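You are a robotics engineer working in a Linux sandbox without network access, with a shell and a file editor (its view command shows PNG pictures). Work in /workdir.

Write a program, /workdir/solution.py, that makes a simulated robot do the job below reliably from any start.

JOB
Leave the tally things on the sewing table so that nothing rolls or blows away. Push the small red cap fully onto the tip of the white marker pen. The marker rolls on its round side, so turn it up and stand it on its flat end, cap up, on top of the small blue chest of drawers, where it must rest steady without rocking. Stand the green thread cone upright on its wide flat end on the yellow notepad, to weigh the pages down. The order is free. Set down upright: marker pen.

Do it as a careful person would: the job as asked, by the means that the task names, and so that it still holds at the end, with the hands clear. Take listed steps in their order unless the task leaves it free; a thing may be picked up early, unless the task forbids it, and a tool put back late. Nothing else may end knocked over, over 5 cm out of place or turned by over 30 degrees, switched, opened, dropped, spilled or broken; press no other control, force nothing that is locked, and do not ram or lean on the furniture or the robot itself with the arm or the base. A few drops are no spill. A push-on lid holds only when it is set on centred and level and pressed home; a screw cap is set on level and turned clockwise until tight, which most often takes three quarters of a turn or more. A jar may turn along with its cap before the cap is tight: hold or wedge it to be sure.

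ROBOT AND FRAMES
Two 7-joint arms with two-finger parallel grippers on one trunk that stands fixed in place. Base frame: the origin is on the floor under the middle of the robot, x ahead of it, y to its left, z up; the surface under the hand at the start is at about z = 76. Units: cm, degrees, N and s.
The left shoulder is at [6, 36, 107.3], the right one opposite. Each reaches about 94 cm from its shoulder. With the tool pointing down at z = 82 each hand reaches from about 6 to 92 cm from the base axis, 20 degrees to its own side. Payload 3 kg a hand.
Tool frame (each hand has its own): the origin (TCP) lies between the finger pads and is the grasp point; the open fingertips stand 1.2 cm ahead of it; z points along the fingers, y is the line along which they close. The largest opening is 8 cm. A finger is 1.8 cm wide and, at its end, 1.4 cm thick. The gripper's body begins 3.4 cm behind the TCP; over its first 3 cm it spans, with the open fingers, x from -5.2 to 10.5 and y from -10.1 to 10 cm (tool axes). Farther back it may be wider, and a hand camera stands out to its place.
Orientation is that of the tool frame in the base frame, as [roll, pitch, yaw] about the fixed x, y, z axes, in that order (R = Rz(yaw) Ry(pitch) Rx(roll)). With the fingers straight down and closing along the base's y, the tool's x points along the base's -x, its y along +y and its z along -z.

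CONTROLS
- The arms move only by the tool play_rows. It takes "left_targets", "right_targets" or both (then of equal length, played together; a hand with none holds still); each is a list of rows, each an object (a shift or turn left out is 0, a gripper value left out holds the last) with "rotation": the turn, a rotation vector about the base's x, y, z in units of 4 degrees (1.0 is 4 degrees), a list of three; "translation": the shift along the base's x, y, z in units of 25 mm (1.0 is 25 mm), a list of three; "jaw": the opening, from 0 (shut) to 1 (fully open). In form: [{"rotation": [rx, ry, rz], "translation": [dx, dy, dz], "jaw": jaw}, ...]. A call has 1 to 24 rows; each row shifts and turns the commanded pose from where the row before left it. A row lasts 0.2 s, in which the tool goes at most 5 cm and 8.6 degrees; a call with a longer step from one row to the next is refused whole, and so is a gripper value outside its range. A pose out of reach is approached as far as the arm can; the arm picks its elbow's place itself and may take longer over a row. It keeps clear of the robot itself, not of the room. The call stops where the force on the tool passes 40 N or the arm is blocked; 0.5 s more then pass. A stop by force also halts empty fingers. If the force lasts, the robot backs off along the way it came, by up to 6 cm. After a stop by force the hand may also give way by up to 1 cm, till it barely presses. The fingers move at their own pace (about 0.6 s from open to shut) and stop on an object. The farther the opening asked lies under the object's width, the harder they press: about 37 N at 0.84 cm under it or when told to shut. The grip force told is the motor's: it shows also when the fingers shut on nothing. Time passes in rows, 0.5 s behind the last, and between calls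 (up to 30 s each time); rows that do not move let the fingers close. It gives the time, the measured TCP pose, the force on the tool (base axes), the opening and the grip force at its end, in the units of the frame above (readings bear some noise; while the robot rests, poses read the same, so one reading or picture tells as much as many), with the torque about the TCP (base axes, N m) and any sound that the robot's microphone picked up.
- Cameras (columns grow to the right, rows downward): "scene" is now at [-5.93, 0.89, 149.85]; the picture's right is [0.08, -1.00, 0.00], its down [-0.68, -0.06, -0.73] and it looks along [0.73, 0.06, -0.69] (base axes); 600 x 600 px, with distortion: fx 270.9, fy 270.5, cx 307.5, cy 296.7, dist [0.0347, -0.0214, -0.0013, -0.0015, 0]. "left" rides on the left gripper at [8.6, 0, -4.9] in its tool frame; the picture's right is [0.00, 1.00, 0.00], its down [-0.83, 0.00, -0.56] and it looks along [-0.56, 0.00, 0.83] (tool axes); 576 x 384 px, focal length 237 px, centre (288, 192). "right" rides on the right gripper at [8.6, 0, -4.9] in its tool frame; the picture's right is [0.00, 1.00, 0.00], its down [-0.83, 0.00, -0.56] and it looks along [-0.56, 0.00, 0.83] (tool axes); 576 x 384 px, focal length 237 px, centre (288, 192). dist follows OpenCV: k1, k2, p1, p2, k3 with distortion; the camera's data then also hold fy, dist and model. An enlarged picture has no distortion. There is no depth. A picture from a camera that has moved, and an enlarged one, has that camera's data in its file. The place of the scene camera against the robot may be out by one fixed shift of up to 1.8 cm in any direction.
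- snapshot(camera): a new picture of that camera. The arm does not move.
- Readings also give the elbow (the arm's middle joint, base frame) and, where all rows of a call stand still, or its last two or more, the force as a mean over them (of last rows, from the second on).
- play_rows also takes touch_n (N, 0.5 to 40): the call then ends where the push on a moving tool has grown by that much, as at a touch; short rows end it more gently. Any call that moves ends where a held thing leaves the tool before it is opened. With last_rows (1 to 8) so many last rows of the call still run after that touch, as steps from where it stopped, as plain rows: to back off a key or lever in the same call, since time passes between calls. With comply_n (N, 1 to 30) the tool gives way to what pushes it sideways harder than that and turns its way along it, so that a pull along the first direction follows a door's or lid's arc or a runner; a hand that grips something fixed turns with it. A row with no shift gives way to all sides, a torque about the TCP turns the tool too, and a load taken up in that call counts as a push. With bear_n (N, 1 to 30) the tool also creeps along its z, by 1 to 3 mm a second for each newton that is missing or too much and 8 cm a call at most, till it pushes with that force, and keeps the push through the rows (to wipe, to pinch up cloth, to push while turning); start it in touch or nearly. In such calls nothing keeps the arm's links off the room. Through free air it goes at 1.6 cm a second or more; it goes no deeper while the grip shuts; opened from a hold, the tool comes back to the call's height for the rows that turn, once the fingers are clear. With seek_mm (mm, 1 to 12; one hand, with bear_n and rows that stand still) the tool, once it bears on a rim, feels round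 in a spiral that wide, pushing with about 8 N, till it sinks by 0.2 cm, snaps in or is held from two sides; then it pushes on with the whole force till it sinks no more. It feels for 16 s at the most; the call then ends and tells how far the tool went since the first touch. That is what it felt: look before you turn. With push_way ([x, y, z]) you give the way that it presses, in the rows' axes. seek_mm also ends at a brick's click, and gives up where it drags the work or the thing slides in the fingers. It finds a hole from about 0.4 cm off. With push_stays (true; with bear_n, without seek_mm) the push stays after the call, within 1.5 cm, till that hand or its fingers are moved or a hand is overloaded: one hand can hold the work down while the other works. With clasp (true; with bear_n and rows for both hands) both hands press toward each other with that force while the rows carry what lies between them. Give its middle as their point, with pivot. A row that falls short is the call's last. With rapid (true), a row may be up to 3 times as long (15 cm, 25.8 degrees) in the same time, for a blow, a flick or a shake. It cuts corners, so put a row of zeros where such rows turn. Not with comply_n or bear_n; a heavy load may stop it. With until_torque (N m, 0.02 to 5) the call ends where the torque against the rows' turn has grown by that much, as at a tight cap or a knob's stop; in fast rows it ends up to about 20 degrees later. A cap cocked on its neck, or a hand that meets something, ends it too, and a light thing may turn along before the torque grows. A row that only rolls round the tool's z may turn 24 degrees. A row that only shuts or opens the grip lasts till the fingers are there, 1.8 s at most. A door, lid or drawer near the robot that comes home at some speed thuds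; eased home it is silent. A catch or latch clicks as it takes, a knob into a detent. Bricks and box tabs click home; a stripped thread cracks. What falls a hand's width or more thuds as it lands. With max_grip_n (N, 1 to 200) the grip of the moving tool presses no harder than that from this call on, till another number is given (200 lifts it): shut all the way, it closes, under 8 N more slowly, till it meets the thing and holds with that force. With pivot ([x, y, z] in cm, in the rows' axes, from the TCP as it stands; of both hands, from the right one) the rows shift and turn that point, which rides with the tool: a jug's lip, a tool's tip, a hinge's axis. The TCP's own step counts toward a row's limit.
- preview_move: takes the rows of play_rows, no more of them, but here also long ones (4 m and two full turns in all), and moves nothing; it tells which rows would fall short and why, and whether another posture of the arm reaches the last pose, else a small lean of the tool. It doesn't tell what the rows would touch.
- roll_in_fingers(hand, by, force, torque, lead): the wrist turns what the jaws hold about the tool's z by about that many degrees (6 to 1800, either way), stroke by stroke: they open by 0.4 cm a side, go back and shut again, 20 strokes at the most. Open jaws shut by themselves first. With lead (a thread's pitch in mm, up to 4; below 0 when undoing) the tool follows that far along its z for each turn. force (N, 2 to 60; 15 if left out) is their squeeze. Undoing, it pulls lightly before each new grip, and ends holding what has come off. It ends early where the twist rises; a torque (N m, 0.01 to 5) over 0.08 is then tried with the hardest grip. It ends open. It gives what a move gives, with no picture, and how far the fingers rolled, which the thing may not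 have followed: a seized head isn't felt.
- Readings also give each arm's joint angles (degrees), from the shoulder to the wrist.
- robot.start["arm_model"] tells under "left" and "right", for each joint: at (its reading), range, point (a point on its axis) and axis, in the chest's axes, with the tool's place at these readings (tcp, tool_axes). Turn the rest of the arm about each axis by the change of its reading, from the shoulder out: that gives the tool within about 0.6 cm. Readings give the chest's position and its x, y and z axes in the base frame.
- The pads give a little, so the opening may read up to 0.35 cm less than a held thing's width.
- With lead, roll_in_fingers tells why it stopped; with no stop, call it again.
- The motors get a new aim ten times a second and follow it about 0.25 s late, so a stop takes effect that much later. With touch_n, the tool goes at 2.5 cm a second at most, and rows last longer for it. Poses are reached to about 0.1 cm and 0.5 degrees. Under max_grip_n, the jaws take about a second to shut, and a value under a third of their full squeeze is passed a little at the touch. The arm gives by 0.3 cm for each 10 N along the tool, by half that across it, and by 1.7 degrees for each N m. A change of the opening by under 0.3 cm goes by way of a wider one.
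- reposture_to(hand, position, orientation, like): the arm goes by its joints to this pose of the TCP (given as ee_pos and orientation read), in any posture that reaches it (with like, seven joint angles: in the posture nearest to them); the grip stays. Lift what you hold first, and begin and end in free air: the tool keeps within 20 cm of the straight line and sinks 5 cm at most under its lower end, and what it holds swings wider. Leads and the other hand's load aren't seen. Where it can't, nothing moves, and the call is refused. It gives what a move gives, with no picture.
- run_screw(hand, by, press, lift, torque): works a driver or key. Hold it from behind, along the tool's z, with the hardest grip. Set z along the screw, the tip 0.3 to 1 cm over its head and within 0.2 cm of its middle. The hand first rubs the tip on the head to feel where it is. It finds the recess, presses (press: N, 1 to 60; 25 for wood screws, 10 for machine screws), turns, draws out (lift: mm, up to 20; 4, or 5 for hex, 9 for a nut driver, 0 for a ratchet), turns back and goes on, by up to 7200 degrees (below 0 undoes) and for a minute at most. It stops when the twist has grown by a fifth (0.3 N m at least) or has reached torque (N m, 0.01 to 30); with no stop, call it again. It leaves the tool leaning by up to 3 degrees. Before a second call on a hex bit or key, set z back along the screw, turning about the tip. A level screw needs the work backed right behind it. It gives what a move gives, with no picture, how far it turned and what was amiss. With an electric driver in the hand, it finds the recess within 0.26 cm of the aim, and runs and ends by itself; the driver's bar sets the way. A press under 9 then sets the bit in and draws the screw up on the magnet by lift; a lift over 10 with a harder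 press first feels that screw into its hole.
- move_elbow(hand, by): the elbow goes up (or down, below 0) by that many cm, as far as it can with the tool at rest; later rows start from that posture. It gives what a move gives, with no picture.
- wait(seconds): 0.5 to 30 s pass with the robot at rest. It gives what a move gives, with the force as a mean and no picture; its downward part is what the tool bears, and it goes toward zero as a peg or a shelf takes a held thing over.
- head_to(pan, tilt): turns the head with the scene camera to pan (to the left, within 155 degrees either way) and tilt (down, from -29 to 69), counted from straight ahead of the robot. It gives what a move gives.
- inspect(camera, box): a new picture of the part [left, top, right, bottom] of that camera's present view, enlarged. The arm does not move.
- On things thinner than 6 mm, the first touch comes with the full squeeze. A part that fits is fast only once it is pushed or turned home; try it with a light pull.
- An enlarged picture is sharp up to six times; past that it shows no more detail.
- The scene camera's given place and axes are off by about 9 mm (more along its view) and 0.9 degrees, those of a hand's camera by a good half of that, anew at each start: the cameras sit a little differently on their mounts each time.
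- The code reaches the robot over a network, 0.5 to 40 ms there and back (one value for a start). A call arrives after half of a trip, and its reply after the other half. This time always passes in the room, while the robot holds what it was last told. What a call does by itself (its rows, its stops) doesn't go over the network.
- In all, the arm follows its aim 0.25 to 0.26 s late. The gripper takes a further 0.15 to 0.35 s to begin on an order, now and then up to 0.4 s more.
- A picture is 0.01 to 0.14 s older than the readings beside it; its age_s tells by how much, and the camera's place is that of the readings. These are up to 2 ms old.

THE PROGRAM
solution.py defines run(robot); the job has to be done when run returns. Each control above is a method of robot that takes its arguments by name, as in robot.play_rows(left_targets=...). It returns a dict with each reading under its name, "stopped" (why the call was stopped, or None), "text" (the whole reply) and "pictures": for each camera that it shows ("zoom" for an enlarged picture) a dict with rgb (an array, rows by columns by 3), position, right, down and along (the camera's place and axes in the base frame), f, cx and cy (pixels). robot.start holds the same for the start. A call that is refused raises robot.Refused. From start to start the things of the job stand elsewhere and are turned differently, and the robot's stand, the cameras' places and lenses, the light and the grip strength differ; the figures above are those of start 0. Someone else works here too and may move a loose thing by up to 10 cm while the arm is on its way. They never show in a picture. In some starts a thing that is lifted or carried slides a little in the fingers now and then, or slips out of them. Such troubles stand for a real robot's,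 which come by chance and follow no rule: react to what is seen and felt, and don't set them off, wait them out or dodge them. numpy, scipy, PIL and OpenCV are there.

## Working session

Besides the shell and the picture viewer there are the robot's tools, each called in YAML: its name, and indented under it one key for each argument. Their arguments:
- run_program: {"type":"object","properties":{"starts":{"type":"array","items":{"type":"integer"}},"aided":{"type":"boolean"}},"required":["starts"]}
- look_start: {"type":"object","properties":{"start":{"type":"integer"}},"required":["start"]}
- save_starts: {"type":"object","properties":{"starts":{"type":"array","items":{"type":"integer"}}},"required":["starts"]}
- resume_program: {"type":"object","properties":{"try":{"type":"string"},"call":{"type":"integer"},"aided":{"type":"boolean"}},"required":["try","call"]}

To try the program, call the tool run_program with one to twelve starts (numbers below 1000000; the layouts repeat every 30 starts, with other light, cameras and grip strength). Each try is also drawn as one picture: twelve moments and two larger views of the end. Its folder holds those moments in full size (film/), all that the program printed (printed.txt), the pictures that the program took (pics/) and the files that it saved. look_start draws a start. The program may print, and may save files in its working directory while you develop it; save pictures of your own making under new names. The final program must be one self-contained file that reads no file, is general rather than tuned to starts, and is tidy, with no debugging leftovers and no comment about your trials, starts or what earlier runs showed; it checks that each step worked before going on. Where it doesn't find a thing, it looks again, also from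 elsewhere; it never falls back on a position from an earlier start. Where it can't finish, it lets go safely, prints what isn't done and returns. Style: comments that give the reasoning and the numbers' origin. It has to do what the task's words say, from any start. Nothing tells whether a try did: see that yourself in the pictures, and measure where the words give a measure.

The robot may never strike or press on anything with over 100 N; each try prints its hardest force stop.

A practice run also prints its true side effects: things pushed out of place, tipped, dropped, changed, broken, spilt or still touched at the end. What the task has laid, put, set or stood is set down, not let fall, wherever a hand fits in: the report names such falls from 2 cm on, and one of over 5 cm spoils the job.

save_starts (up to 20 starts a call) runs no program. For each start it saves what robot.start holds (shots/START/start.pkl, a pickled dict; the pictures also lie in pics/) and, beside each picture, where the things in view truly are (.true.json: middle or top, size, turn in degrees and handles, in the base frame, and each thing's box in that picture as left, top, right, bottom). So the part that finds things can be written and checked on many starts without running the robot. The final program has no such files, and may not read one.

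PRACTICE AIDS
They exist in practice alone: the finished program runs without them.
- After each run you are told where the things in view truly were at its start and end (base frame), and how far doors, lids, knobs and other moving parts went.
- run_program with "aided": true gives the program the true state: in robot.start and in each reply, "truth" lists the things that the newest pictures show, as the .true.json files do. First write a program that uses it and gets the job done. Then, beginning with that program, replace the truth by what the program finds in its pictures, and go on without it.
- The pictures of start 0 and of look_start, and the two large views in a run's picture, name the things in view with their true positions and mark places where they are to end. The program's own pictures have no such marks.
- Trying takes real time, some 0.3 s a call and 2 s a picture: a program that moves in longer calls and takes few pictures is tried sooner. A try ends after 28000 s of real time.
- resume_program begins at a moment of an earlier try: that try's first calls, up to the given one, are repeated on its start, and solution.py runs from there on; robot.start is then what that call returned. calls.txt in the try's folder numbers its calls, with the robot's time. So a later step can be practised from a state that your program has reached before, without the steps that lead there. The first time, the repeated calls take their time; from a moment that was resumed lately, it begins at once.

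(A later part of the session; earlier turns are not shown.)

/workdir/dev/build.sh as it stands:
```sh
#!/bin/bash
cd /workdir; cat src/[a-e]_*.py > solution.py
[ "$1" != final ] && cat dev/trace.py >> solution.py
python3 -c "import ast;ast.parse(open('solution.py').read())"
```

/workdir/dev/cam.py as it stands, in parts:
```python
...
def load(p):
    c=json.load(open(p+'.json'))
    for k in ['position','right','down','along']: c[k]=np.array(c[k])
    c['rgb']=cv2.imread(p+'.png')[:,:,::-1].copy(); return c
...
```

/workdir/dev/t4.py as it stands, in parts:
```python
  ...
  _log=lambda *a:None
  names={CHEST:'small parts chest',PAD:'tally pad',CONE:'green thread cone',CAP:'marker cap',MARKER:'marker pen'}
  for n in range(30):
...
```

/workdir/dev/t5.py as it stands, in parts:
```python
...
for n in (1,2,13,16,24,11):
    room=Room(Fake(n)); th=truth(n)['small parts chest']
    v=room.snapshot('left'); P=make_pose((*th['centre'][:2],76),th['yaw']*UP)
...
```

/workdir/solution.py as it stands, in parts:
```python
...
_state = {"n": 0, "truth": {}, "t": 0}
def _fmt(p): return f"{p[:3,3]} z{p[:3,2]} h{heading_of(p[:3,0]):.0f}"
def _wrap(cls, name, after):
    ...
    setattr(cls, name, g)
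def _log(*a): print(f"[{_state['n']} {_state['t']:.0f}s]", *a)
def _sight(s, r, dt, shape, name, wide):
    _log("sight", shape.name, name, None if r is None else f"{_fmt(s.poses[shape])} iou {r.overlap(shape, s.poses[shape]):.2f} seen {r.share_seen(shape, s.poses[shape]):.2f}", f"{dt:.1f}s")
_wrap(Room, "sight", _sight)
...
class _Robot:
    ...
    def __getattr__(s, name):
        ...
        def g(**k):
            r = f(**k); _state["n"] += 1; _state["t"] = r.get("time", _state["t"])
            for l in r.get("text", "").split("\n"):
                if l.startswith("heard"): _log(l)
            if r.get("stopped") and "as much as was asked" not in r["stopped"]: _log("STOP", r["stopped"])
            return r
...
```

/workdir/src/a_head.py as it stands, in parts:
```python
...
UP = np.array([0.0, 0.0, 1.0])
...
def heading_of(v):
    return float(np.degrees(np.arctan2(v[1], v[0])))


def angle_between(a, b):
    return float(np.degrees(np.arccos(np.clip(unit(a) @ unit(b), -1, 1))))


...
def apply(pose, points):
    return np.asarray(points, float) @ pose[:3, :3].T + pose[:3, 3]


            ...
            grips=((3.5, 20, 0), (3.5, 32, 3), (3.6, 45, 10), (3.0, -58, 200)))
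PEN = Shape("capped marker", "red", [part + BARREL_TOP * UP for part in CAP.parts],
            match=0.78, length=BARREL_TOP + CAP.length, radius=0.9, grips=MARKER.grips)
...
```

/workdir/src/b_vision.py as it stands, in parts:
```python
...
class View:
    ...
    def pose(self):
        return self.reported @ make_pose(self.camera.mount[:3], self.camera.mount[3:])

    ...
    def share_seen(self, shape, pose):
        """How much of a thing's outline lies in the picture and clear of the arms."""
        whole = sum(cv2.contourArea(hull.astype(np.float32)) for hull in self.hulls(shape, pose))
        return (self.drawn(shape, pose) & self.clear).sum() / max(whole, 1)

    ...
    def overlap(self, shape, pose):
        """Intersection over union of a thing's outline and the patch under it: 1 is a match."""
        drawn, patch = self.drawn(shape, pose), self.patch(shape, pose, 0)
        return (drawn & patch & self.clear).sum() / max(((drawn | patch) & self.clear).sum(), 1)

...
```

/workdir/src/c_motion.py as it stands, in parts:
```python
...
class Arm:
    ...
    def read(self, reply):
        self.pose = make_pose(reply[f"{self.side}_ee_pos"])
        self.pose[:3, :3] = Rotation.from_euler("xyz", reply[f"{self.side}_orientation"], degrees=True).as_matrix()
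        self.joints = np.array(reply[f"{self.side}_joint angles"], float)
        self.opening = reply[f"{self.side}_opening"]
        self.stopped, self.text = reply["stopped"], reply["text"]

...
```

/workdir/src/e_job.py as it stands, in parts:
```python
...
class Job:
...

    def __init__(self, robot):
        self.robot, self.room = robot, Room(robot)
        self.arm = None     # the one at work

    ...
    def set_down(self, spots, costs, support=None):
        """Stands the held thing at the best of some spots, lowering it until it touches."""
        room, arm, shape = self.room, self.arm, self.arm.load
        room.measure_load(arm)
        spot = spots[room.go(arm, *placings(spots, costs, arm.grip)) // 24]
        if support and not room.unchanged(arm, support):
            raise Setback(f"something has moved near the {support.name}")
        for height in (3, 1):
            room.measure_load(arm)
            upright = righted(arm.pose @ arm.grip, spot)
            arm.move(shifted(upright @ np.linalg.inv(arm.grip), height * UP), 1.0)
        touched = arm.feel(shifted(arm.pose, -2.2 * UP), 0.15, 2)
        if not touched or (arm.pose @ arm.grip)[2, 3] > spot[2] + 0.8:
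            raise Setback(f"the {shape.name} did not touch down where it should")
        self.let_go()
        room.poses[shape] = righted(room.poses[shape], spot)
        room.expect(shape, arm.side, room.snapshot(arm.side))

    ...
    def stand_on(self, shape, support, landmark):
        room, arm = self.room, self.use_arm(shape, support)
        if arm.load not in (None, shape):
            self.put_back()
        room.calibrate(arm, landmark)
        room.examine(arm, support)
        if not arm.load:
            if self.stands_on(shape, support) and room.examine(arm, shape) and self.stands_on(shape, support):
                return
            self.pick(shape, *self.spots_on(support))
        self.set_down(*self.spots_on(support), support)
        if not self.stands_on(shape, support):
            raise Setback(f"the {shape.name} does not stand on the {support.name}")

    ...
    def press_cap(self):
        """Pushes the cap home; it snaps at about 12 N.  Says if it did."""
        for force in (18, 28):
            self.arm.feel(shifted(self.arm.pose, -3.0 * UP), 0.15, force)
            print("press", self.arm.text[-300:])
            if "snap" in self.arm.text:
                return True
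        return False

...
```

View /workdir/pics/m.png

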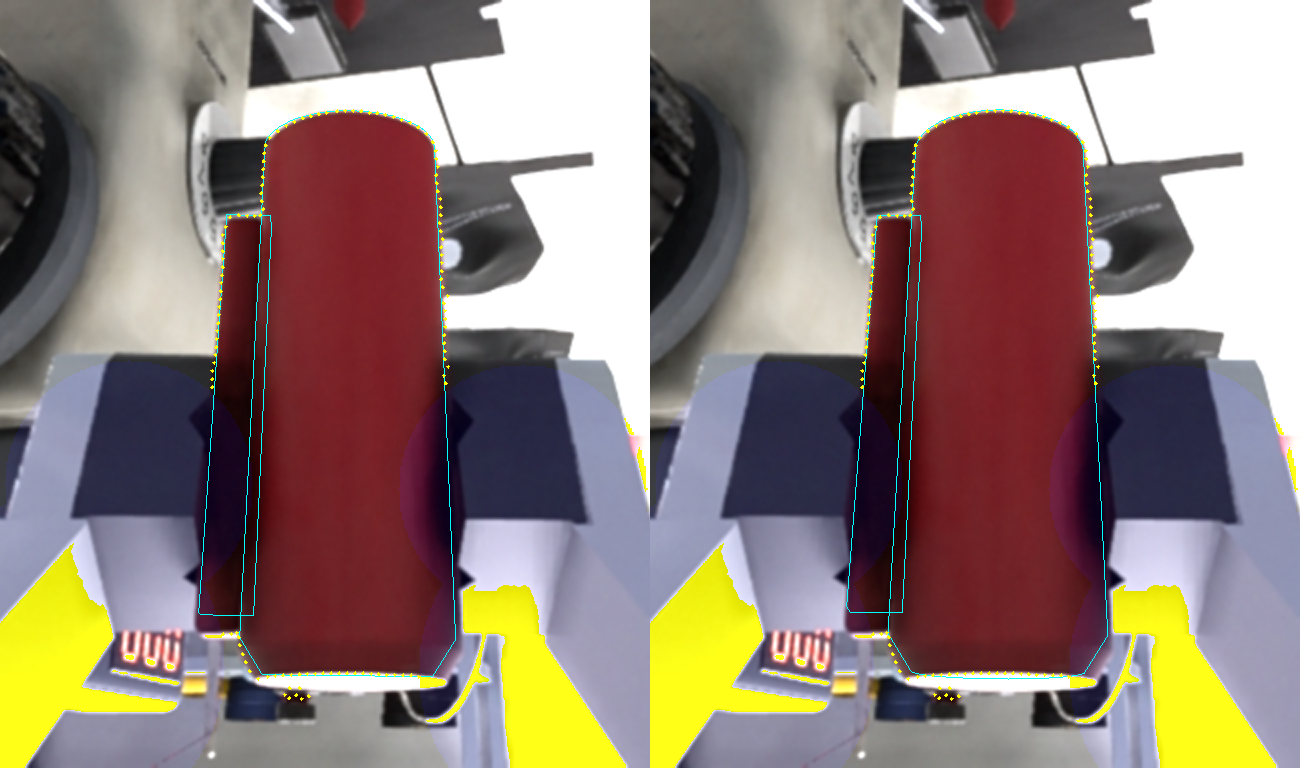

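```bash
cd /workdir && cat > dev/trace.py <<'E'


# ---- development tracing
import time as _time, builtins as _b
np.set_printoptions(precision=2, suppress=True, linewidth=200)
_state = {"n": 0, "truth": {}, "t": 0, "f": None, "t0": _time.time()}
_N = {"chest": "small parts chest", "pad": "tally pad", "cone": "green thread cone", "cap": "marker cap", "marker": "marker pen", "capped marker": "marker pen"}
def _fmt(p): return f"{p[:3,3]} z{p[:3,2]} h{heading_of(p[:3,0]):.0f}"
def _wrap(cls, name, after):
    f = getattr(cls, name)
    def g(self, *a, **k):
        t = _time.time(); r = f(self, *a, **k); after(self, r, _time.time() - t, *a, **k); return r
    setattr(cls, name, g)
def _log(*a):
    if _state["f"]: _b.print(f"[{_state['n']} {_state['t']:.0f}s]", *a, file=_state["f"], flush=True)
def print(*a): _log("PRINT", *a)
def _tr(shape, pose):
    t = _state["truth"].get(_N[shape.name])
    if not t: return ""
    c = apply(pose, UP * (shape.length or shape.high[2]) / 2)
    return f"| err {c - t['centre']} true tilt {t.get('tilt')} yaw {t.get('yaw')}"
def _sight(s, r, dt, shape, name, wide):
    _log("sight", shape.name, name, None if r is None else f"{_fmt(s.poses[shape])} iou {r.overlap(shape, s.poses[shape]):.2f} seen {r.share_seen(shape, s.poses[shape]):.2f} {_tr(shape, s.poses[shape])}")
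_wrap(Room, "sight", _sight)
_wrap(Room, "go", lambda s, r, dt, arm, *a, **k: _log("go", arm.side, _fmt(arm.pose), np.round(arm.joints), f"{dt:.1f}s"))
_wrap(Room, "calibrate", lambda s, r, dt, arm, shape: _log("mount", s.cameras[arm.side].mount))
_wrap(Room, "measure_load", lambda s, r, dt, arm: _log("load", arm.load.name, _fmt(arm.grip), "tilt", round(angle_between((arm.pose @ arm.grip)[:3, 2], UP), 1), "open", arm.opening, _tr(arm.load, arm.pose @ arm.grip)))
_wrap(Arm, "feel", lambda s, r, dt, goal, pace, force: (force != 1.5) and _log("feel", r, s.pose[:3, 3], "goal", goal[:3, 3]))
class _Robot:
    def __init__(s, robot): s._r = robot; s.start = robot.start; s.Refused = robot.Refused; s.note(robot.start, "start")
    def note(s, r, name):
        for t in r.get("truth") or []:
            old = _state["truth"].get(t["name"])
            held = [a.load.name for a in _state.get("arms", []) if a.load]
            if old and np.linalg.norm(np.subtract(old["centre"], t["centre"])) > 1.0 and t["name"] not in [_N[h] for h in held]:
                _log("TRUTH moved", t["name"], old["centre"], t["centre"], old.get("yaw"), t.get("yaw"), t.get("tilt"), name)
            _state["truth"][t["name"]] = t
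    def __getattr__(s, name):
        f = getattr(s._r, name)
        def g(**k):
            r = f(**k); _state["n"] += name != "preview_move"; _state["t"] = r.get("time", _state["t"]); s.note(r, name)
            for l in r.get("text", "").split("\n"):
                if l.startswith("heard"): _log(l)
            if r.get("stopped") and "as much as was asked" not in r["stopped"]: _log("STOP", r["stopped"])
            return r
        return g
_wrap(Room, "__init__", lambda s, r, dt, robot: _state.update(arms=s.arms))
_run = run
def run(robot):
    _state["f"] = open("trace.txt", "w")
    _run(_Robot(robot))
    _log("END real", round(_time.time() - _state["t0"]))
E
sed -i 's/            print("press", self.arm.text\[-300:\])\n//' src/e_job.py; python3 - <<'E'
s=open('/workdir/src/e_job.py').read()
s=s.replace('''            print("press", self.arm.text[-300:])\n''','')
open('/workdir/src/e_job.py','w').write(s)
E
cat > dev/ev.sh <<'E'
#!/bin/bash
# short event list of the runs from a number on
cd /workdir/runs; for d in $(ls -d */ | awk -F_ -v a=$1 -v b=${2:-9999} '$1>=a && $1<=b'); do echo "== $d"; grep -E "PRINT|TRUTH|STOP|heard|END" $d/trace.txt | cut -c1-${W:-170}; done
E
chmod +x dev/ev.sh; dev/build.sh
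```

```text
(no output)
```

run_program:
  starts: [1,2,3,4,5,6]
  aided: true

```text
start 1: the program ran to its end; ended at 293 s after 210 calls; force stops 0; side effects: marker is still touched; picture: runs/016_start1/film.png
truly, at the start (base frame, cm): marker pen middle [61.9, 30.9, 76.9], turned 124.0 degrees; small parts chest middle [78.5, 12.6, 82.1], turned 126.0 degrees; green thread cone middle [55.0, -27.3, 82.0], turned -87.0 degrees; tally pad middle [81.7, -22.1, 76.4], turned -177.0 degrees; marker cap middle [58.0, 19.8, 78.3], turned 180.0 degrees; handwheel middle [88.3, 19.5, 96.2], turned to 0.0 degrees (shut 0.0, open 360.0); upper parts drawer middle [78.1, 13.2, 83.7], slid to 0.0 (shut 0.0, open 11.0); red thread cone middle [73.5, -4.0, 89.0], turned 180.0 degrees; lower parts drawer middle [78.1, 13.2, 77.9], slid to 0.0 (shut 0.0, open 11.0); bobbin winder latch middle [93.3, 16.9, 102.0], turned to -35.0 degrees (shut -35.0, open 10.0); stitch length dial middle [96.5, 25.6, 92.8], turned to -15.0 degrees (shut -105.0, open 105.0); reverse lever middle [96.3, 26.0, 86.8], turned to -0.0 degrees (shut 0.0, open 25.0)
truly, at the end (base frame, cm): marker pen middle [32.2, 40.0, 109.6], turned 93.0 degrees; small parts chest middle [78.5, 12.6, 82.1], turned 126.0 degrees; green thread cone middle [81.9, -21.1, 82.8], turned -72.0 degrees; tally pad middle [81.7, -22.1, 76.4], turned -177.0 degrees
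truly, parts that move: handwheel turns from 0 (shut) to 360 (open) degrees: 0 at the start, 0 to 0 on the way, 0 at the end; upper parts drawer slides from 0 (shut) to 110 (open) mm: 0 at the start, 0 to 0 on the way, 0 at the end; lower parts drawer slides from 0 (shut) to 110 (open) mm: 0 at the start, 0 to 0 on the way, 0 at the end; bobbin winder latch turns from -35 (shut) to 10 (open) degrees: -35 at the start, -35 to -35 on the way, -35 at the end; stitch length dial turns from -105 (shut) to 105 (open) degrees: -15 at the start, -15 to -15 on the way, -15 at the end; reverse lever turns from 0 (shut) to 25 (open) degrees: -0 at the start, -0 to -0 on the way, -0 at the end; bobbin winder spindle turns from 0 (shut) to 360 (open) degrees: 0 at the start, 0 to 0 on the way, 0 at the end; needle lamp switch turns from -40 (shut) to 40 (open) degrees: -40 at the start, -40 to -40 on the way, -40 at the end

start 2: the program ran to its end; ended at 218 s after 180 calls; force stops 0; side effects: cone green tipped; picture: runs/016_start2/film.png
truly, at the start (base frame, cm): marker pen middle [66.9, 25.9, 76.9], turned 124.0 degrees; small parts chest middle [83.1, 5.2, 82.1], turned -179.0 degrees; green thread cone middle [62.7, -40.8, 82.0], turned -163.0 degrees; tally pad middle [94.3, -33.2, 76.4], turned -175.0 degrees; marker cap middle [63.0, 14.8, 78.3], turned 180.0 degrees; red thread cone middle [78.5, -9.0, 89.0], turned 180.0 degrees; upper parts drawer middle [82.4, 5.2, 83.7], slid to 0.0 (shut 0.0, open 11.0)
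truly, at the end (base frame, cm): marker pen middle [82.8, 5.1, 94.3], turned -79.0 degrees; small parts chest middle [83.1, 5.2, 82.1], turned -179.0 degrees; green thread cone middle [101.2, -29.0, 79.4], turned -62.0 degrees; tally pad middle [94.3, -33.2, 76.4], turned -175.0 degrees
truly, parts that move: upper parts drawer slides from 0 (shut) to 110 (open) mm: 0 at the start, 0 to 0 on the way, 0 at the end; lower parts drawer slides from 0 (shut) to 110 (open) mm: 0 at the start, 0 to 0 on the way, 0 at the end; bobbin winder latch turns from -35 (shut) to 10 (open) degrees: -35 at the start, -35 to -35 on the way, -35 at the end; handwheel turns from 0 (shut) to 360 (open) degrees: 0 at the start, 0 to 0 on the way, 0 at the end; stitch length dial turns from -105 (shut) to 105 (open) degrees: -15 at the start, -15 to -15 on the way, -15 at the end; reverse lever turns from 0 (shut) to 25 (open) degrees: -0 at the start, -0 to -0 on the way, -0 at the end; speed dial turns from -90 (shut) to 90 (open) degrees: 0 at the start, 0 to 0 on the way, 0 at the end; bobbin winder spindle turns from 0 (shut) to 360 (open) degrees: 0 at the start, 0 to 0 on the way, 0 at the end

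start 3: the program ran to its end; ended at 128 s after 125 calls; force stops 0; side effects: none; picture: runs/016_start3/film.png
truly, at the start (base frame, cm): marker pen middle [61.9, 35.9, 76.9], turned 124.0 degrees; small parts chest middle [79.4, 24.6, 82.1], turned 80.0 degrees; green thread cone middle [59.2, -25.9, 82.0], turned 170.0 degrees; tally pad middle [78.5, -18.4, 76.4], turned 13.0 degrees; marker cap middle [58.0, 24.8, 78.3], turned 180.0 degrees; red thread cone middle [73.5, 1.0, 89.0], turned 180.0 degrees; upper parts drawer middle [79.5, 25.3, 83.7], slid to 0.0 (shut 0.0, open 11.0); handwheel middle [88.3, 24.5, 96.2], turned to 0.0 degrees (shut 0.0, open 360.0)
truly, at the end (base frame, cm): marker pen middle [65.4, 35.7, 76.9], turned 136.0 degrees; small parts chest middle [79.4, 24.6, 82.1], turned 80.0 degrees; green thread cone middle [78.9, -19.4, 82.8], turned -177.0 degrees; tally pad middle [78.5, -18.4, 76.4], turned 13.0 degrees; marker cap middle [58.0, 24.8, 78.3], turned 180.0 degrees
truly, parts that move: upper parts drawer slides from 0 (shut) to 110 (open) mm: 0 at the start, 0 to 0 on the way, 0 at the end; handwheel turns from 0 (shut) to 360 (open) degrees: 0 at the start, 0 to 0 on the way, 0 at the end; lower parts drawer slides from 0 (shut) to 110 (open) mm: 0 at the start, 0 to 0 on the way, 0 at the end; bobbin winder latch turns from -35 (shut) to 10 (open) degrees: -35 at the start, -35 to -35 on the way, -35 at the end; speed dial turns from -90 (shut) to 90 (open) degrees: 0 at the start, 0 to 0 on the way, 0 at the end; stitch length dial turns from -105 (shut) to 105 (open) degrees: -15 at the start, -15 to -15 on the way, -15 at the end; reverse lever turns from 0 (shut) to 25 (open) degrees: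 -0 at the start, -0 to -0 on the way, -0 at the end; needle lamp switch turns from -40 (shut) to 40 (open) degrees: -40 at the start, -40 to -40 on the way, -40 at the end

start 4: the program ran to its end; ended at 206 s after 170 calls; force stops 0; side effects: none; picture: runs/016_start4/film.png
truly, at the start (base frame, cm): marker pen middle [61.8, 30.9, 76.9], turned 124.0 degrees; small parts chest middle [81.9, 20.8, 82.1], turned -95.0 degrees; green thread cone middle [56.0, -16.7, 82.0], turned 17.0 degrees; tally pad middle [75.3, -28.9, 76.4], turned 5.0 degrees; marker cap middle [58.0, 19.8, 78.3], turned -180.0 degrees; red thread cone middle [73.5, -4.0, 89.0], turned -180.0 degrees; handwheel middle [88.3, 19.5, 96.2], turned to 0.0 degrees (shut 0.0, open 360.0); upper parts drawer middle [81.8, 20.1, 83.7], slid to 0.0 (shut 0.0, open 11.0); lower parts drawer middle [81.8, 20.1, 77.9], slid to 0.0 (shut 0.0, open 11.0); bobbin winder latch middle [93.3, 16.9, 102.0], turned to -35.0 degrees (shut -35.0, open 10.0); stitch length dial middle [96.5, 25.7, 92.8], turned to -15.0 degrees (shut -105.0, open 105.0); reverse lever middle [96.2, 26.1, 86.8], turned to -0.0 degrees (shut 0.0, open 25.0)
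truly, at the end (base frame, cm): marker pen middle [80.4, 21.1, 94.3], turned -19.0 degrees; small parts chest middle [81.9, 20.8, 82.1], turned -95.0 degrees; green thread cone middle [75.5, -29.8, 82.8], turned -33.0 degrees; tally pad middle [75.3, -28.9, 76.4], turned 6.0 degrees
truly, parts that move: handwheel turns from 0 (shut) to 360 (open) degrees: 0 at the start, 0 to 0 on the way, 0 at the end; upper parts drawer slides from 0 (shut) to 110 (open) mm: 0 at the start, 0 to 0 on the way, 0 at the end; lower parts drawer slides from 0 (shut) to 110 (open) mm: 0 at the start, 0 to 0 on the way, 0 at the end; bobbin winder latch turns from -35 (shut) to 10 (open) degrees: -35 at the start, -35 to -35 on the way, -35 at the end; stitch length dial turns from -105 (shut) to 105 (open) degrees: -15 at the start, -15 to -15 on the way, -15 at the end; reverse lever turns from 0 (shut) to 25 (open) degrees: -0 at the start, -0 to -0 on the way, -0 at the end; speed dial turns from -90 (shut) to 90 (open) degrees: 0 at the start, 0 to 0 on the way, 0 at the end; bobbin winder spindle turns from 0 (shut) to 360 (open) degrees: 0 at the start, 0 to 0 on the way, 0 at the end

start 5: the program ran to its end; ended at 283 s after 217 calls; force stops 0; side effects: cone green tipped; picture: runs/016_start5/film.png
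truly, at the start (base frame, cm): marker pen middle [61.8, 25.9, 76.9], turned 124.0 degrees; small parts chest middle [70.5, 8.1, 82.1], turned -1.0 degrees; green thread cone middle [60.0, -22.6, 82.0], turned -90.0 degrees; tally pad middle [85.7, -32.7, 76.4], turned 71.0 degrees; marker cap middle [58.0, 14.8, 78.3], turned -180.0 degrees; red thread cone middle [73.5, -9.0, 89.0], turned -180.0 degrees; handwheel middle [88.3, 14.5, 96.2], turned to 0.0 degrees (shut 0.0, open 360.0); bobbin winder latch middle [93.3, 11.9, 102.0], turned to -35.0 degrees (shut -35.0, open 10.0); stitch length dial middle [96.5, 20.7, 92.8], turned to -15.0 degrees (shut -105.0, open 105.0); reverse lever middle [96.2, 21.1, 86.8], turned to -0.0 degrees (shut 0.0, open 25.0)
truly, at the end (base frame, cm): marker pen middle [61.8, 25.9, 76.9], turned 124.0 degrees; small parts chest middle [70.5, 8.1, 82.1], turned -1.0 degrees; green thread cone middle [67.2, -25.4, 79.0], turned -120.0 degrees; tally pad middle [85.7, -32.7, 76.4], turned 71.0 degrees
truly, parts that move: handwheel turns from 0 (shut) to 360 (open) degrees: 0 at the start, 0 to 0 on the way, 0 at the end; bobbin winder latch turns from -35 (shut) to 10 (open) degrees: -35 at the start, -35 to -35 on the way, -35 at the end; stitch length dial turns from -105 (shut) to 105 (open) degrees: -15 at the start, -15 to -15 on the way, -15 at the end; reverse lever turns from 0 (shut) to 25 (open) degrees: -0 at the start, -0 to -0 on the way, -0 at the end; lower parts drawer slides from 0 (shut) to 110 (open) mm: 0 at the start, 0 to 0 on the way, 0 at the end; speed dial turns from -90 (shut) to 90 (open) degrees: 0 at the start, 0 to 0 on the way, 0 at the end

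start 6: the program ran to its end; ended at 236 s after 202 calls; force stops 0; side effects: none; picture: runs/016_start6/film.png
truly, at the start (base frame, cm): marker pen middle [66.9, 25.9, 76.9], turned 124.0 degrees; small parts chest middle [82.9, 10.3, 82.1], turned 5.0 degrees; green thread cone middle [62.8, -33.6, 82.0], turned -168.0 degrees; tally pad middle [86.7, -31.6, 76.4], turned 180.0 degrees; red thread cone middle [78.5, -9.0, 89.0], turned 180.0 degrees; marker cap middle [63.0, 14.8, 78.3], turned 180.0 degrees
truly, at the end (base frame, cm): marker pen middle [82.9, 10.3, 94.3], turned -67.0 degrees; small parts chest middle [82.9, 10.3, 82.1], turned 5.0 degrees; green thread cone middle [86.9, -30.4, 82.8], turned -121.0 degrees; tally pad middle [86.7, -31.6, 76.4], turned 180.0 degrees
truly, parts that move: handwheel turns from 0 (shut) to 360 (open) degrees: 0 at the start, 0 to 0 on the way, 0 at the end; speed dial turns from -90 (shut) to 90 (open) degrees: 0 at the start, 0 to 0 on the way, 0 at the end; bobbin winder latch turns from -35 (shut) to 10 (open) degrees: -35 at the start, -35 to -35 on the way, -35 at the end; stitch length dial turns from -105 (shut) to 105 (open) degrees: -15 at the start, -15 to -15 on the way, -15 at the end; reverse lever turns from 0 (shut) to 25 (open) degrees: -0 at the start, -0 to -0 on the way, -0 at the end; bobbin winder spindle turns from 0 (shut) to 360 (open) degrees: 0 at the start, 0 to 0 on the way, 0 at the end; upper parts drawer slides from 0 (shut) to 110 (open) mm: 0 at the start, 0 to 0 on the way, 0 at the end
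```

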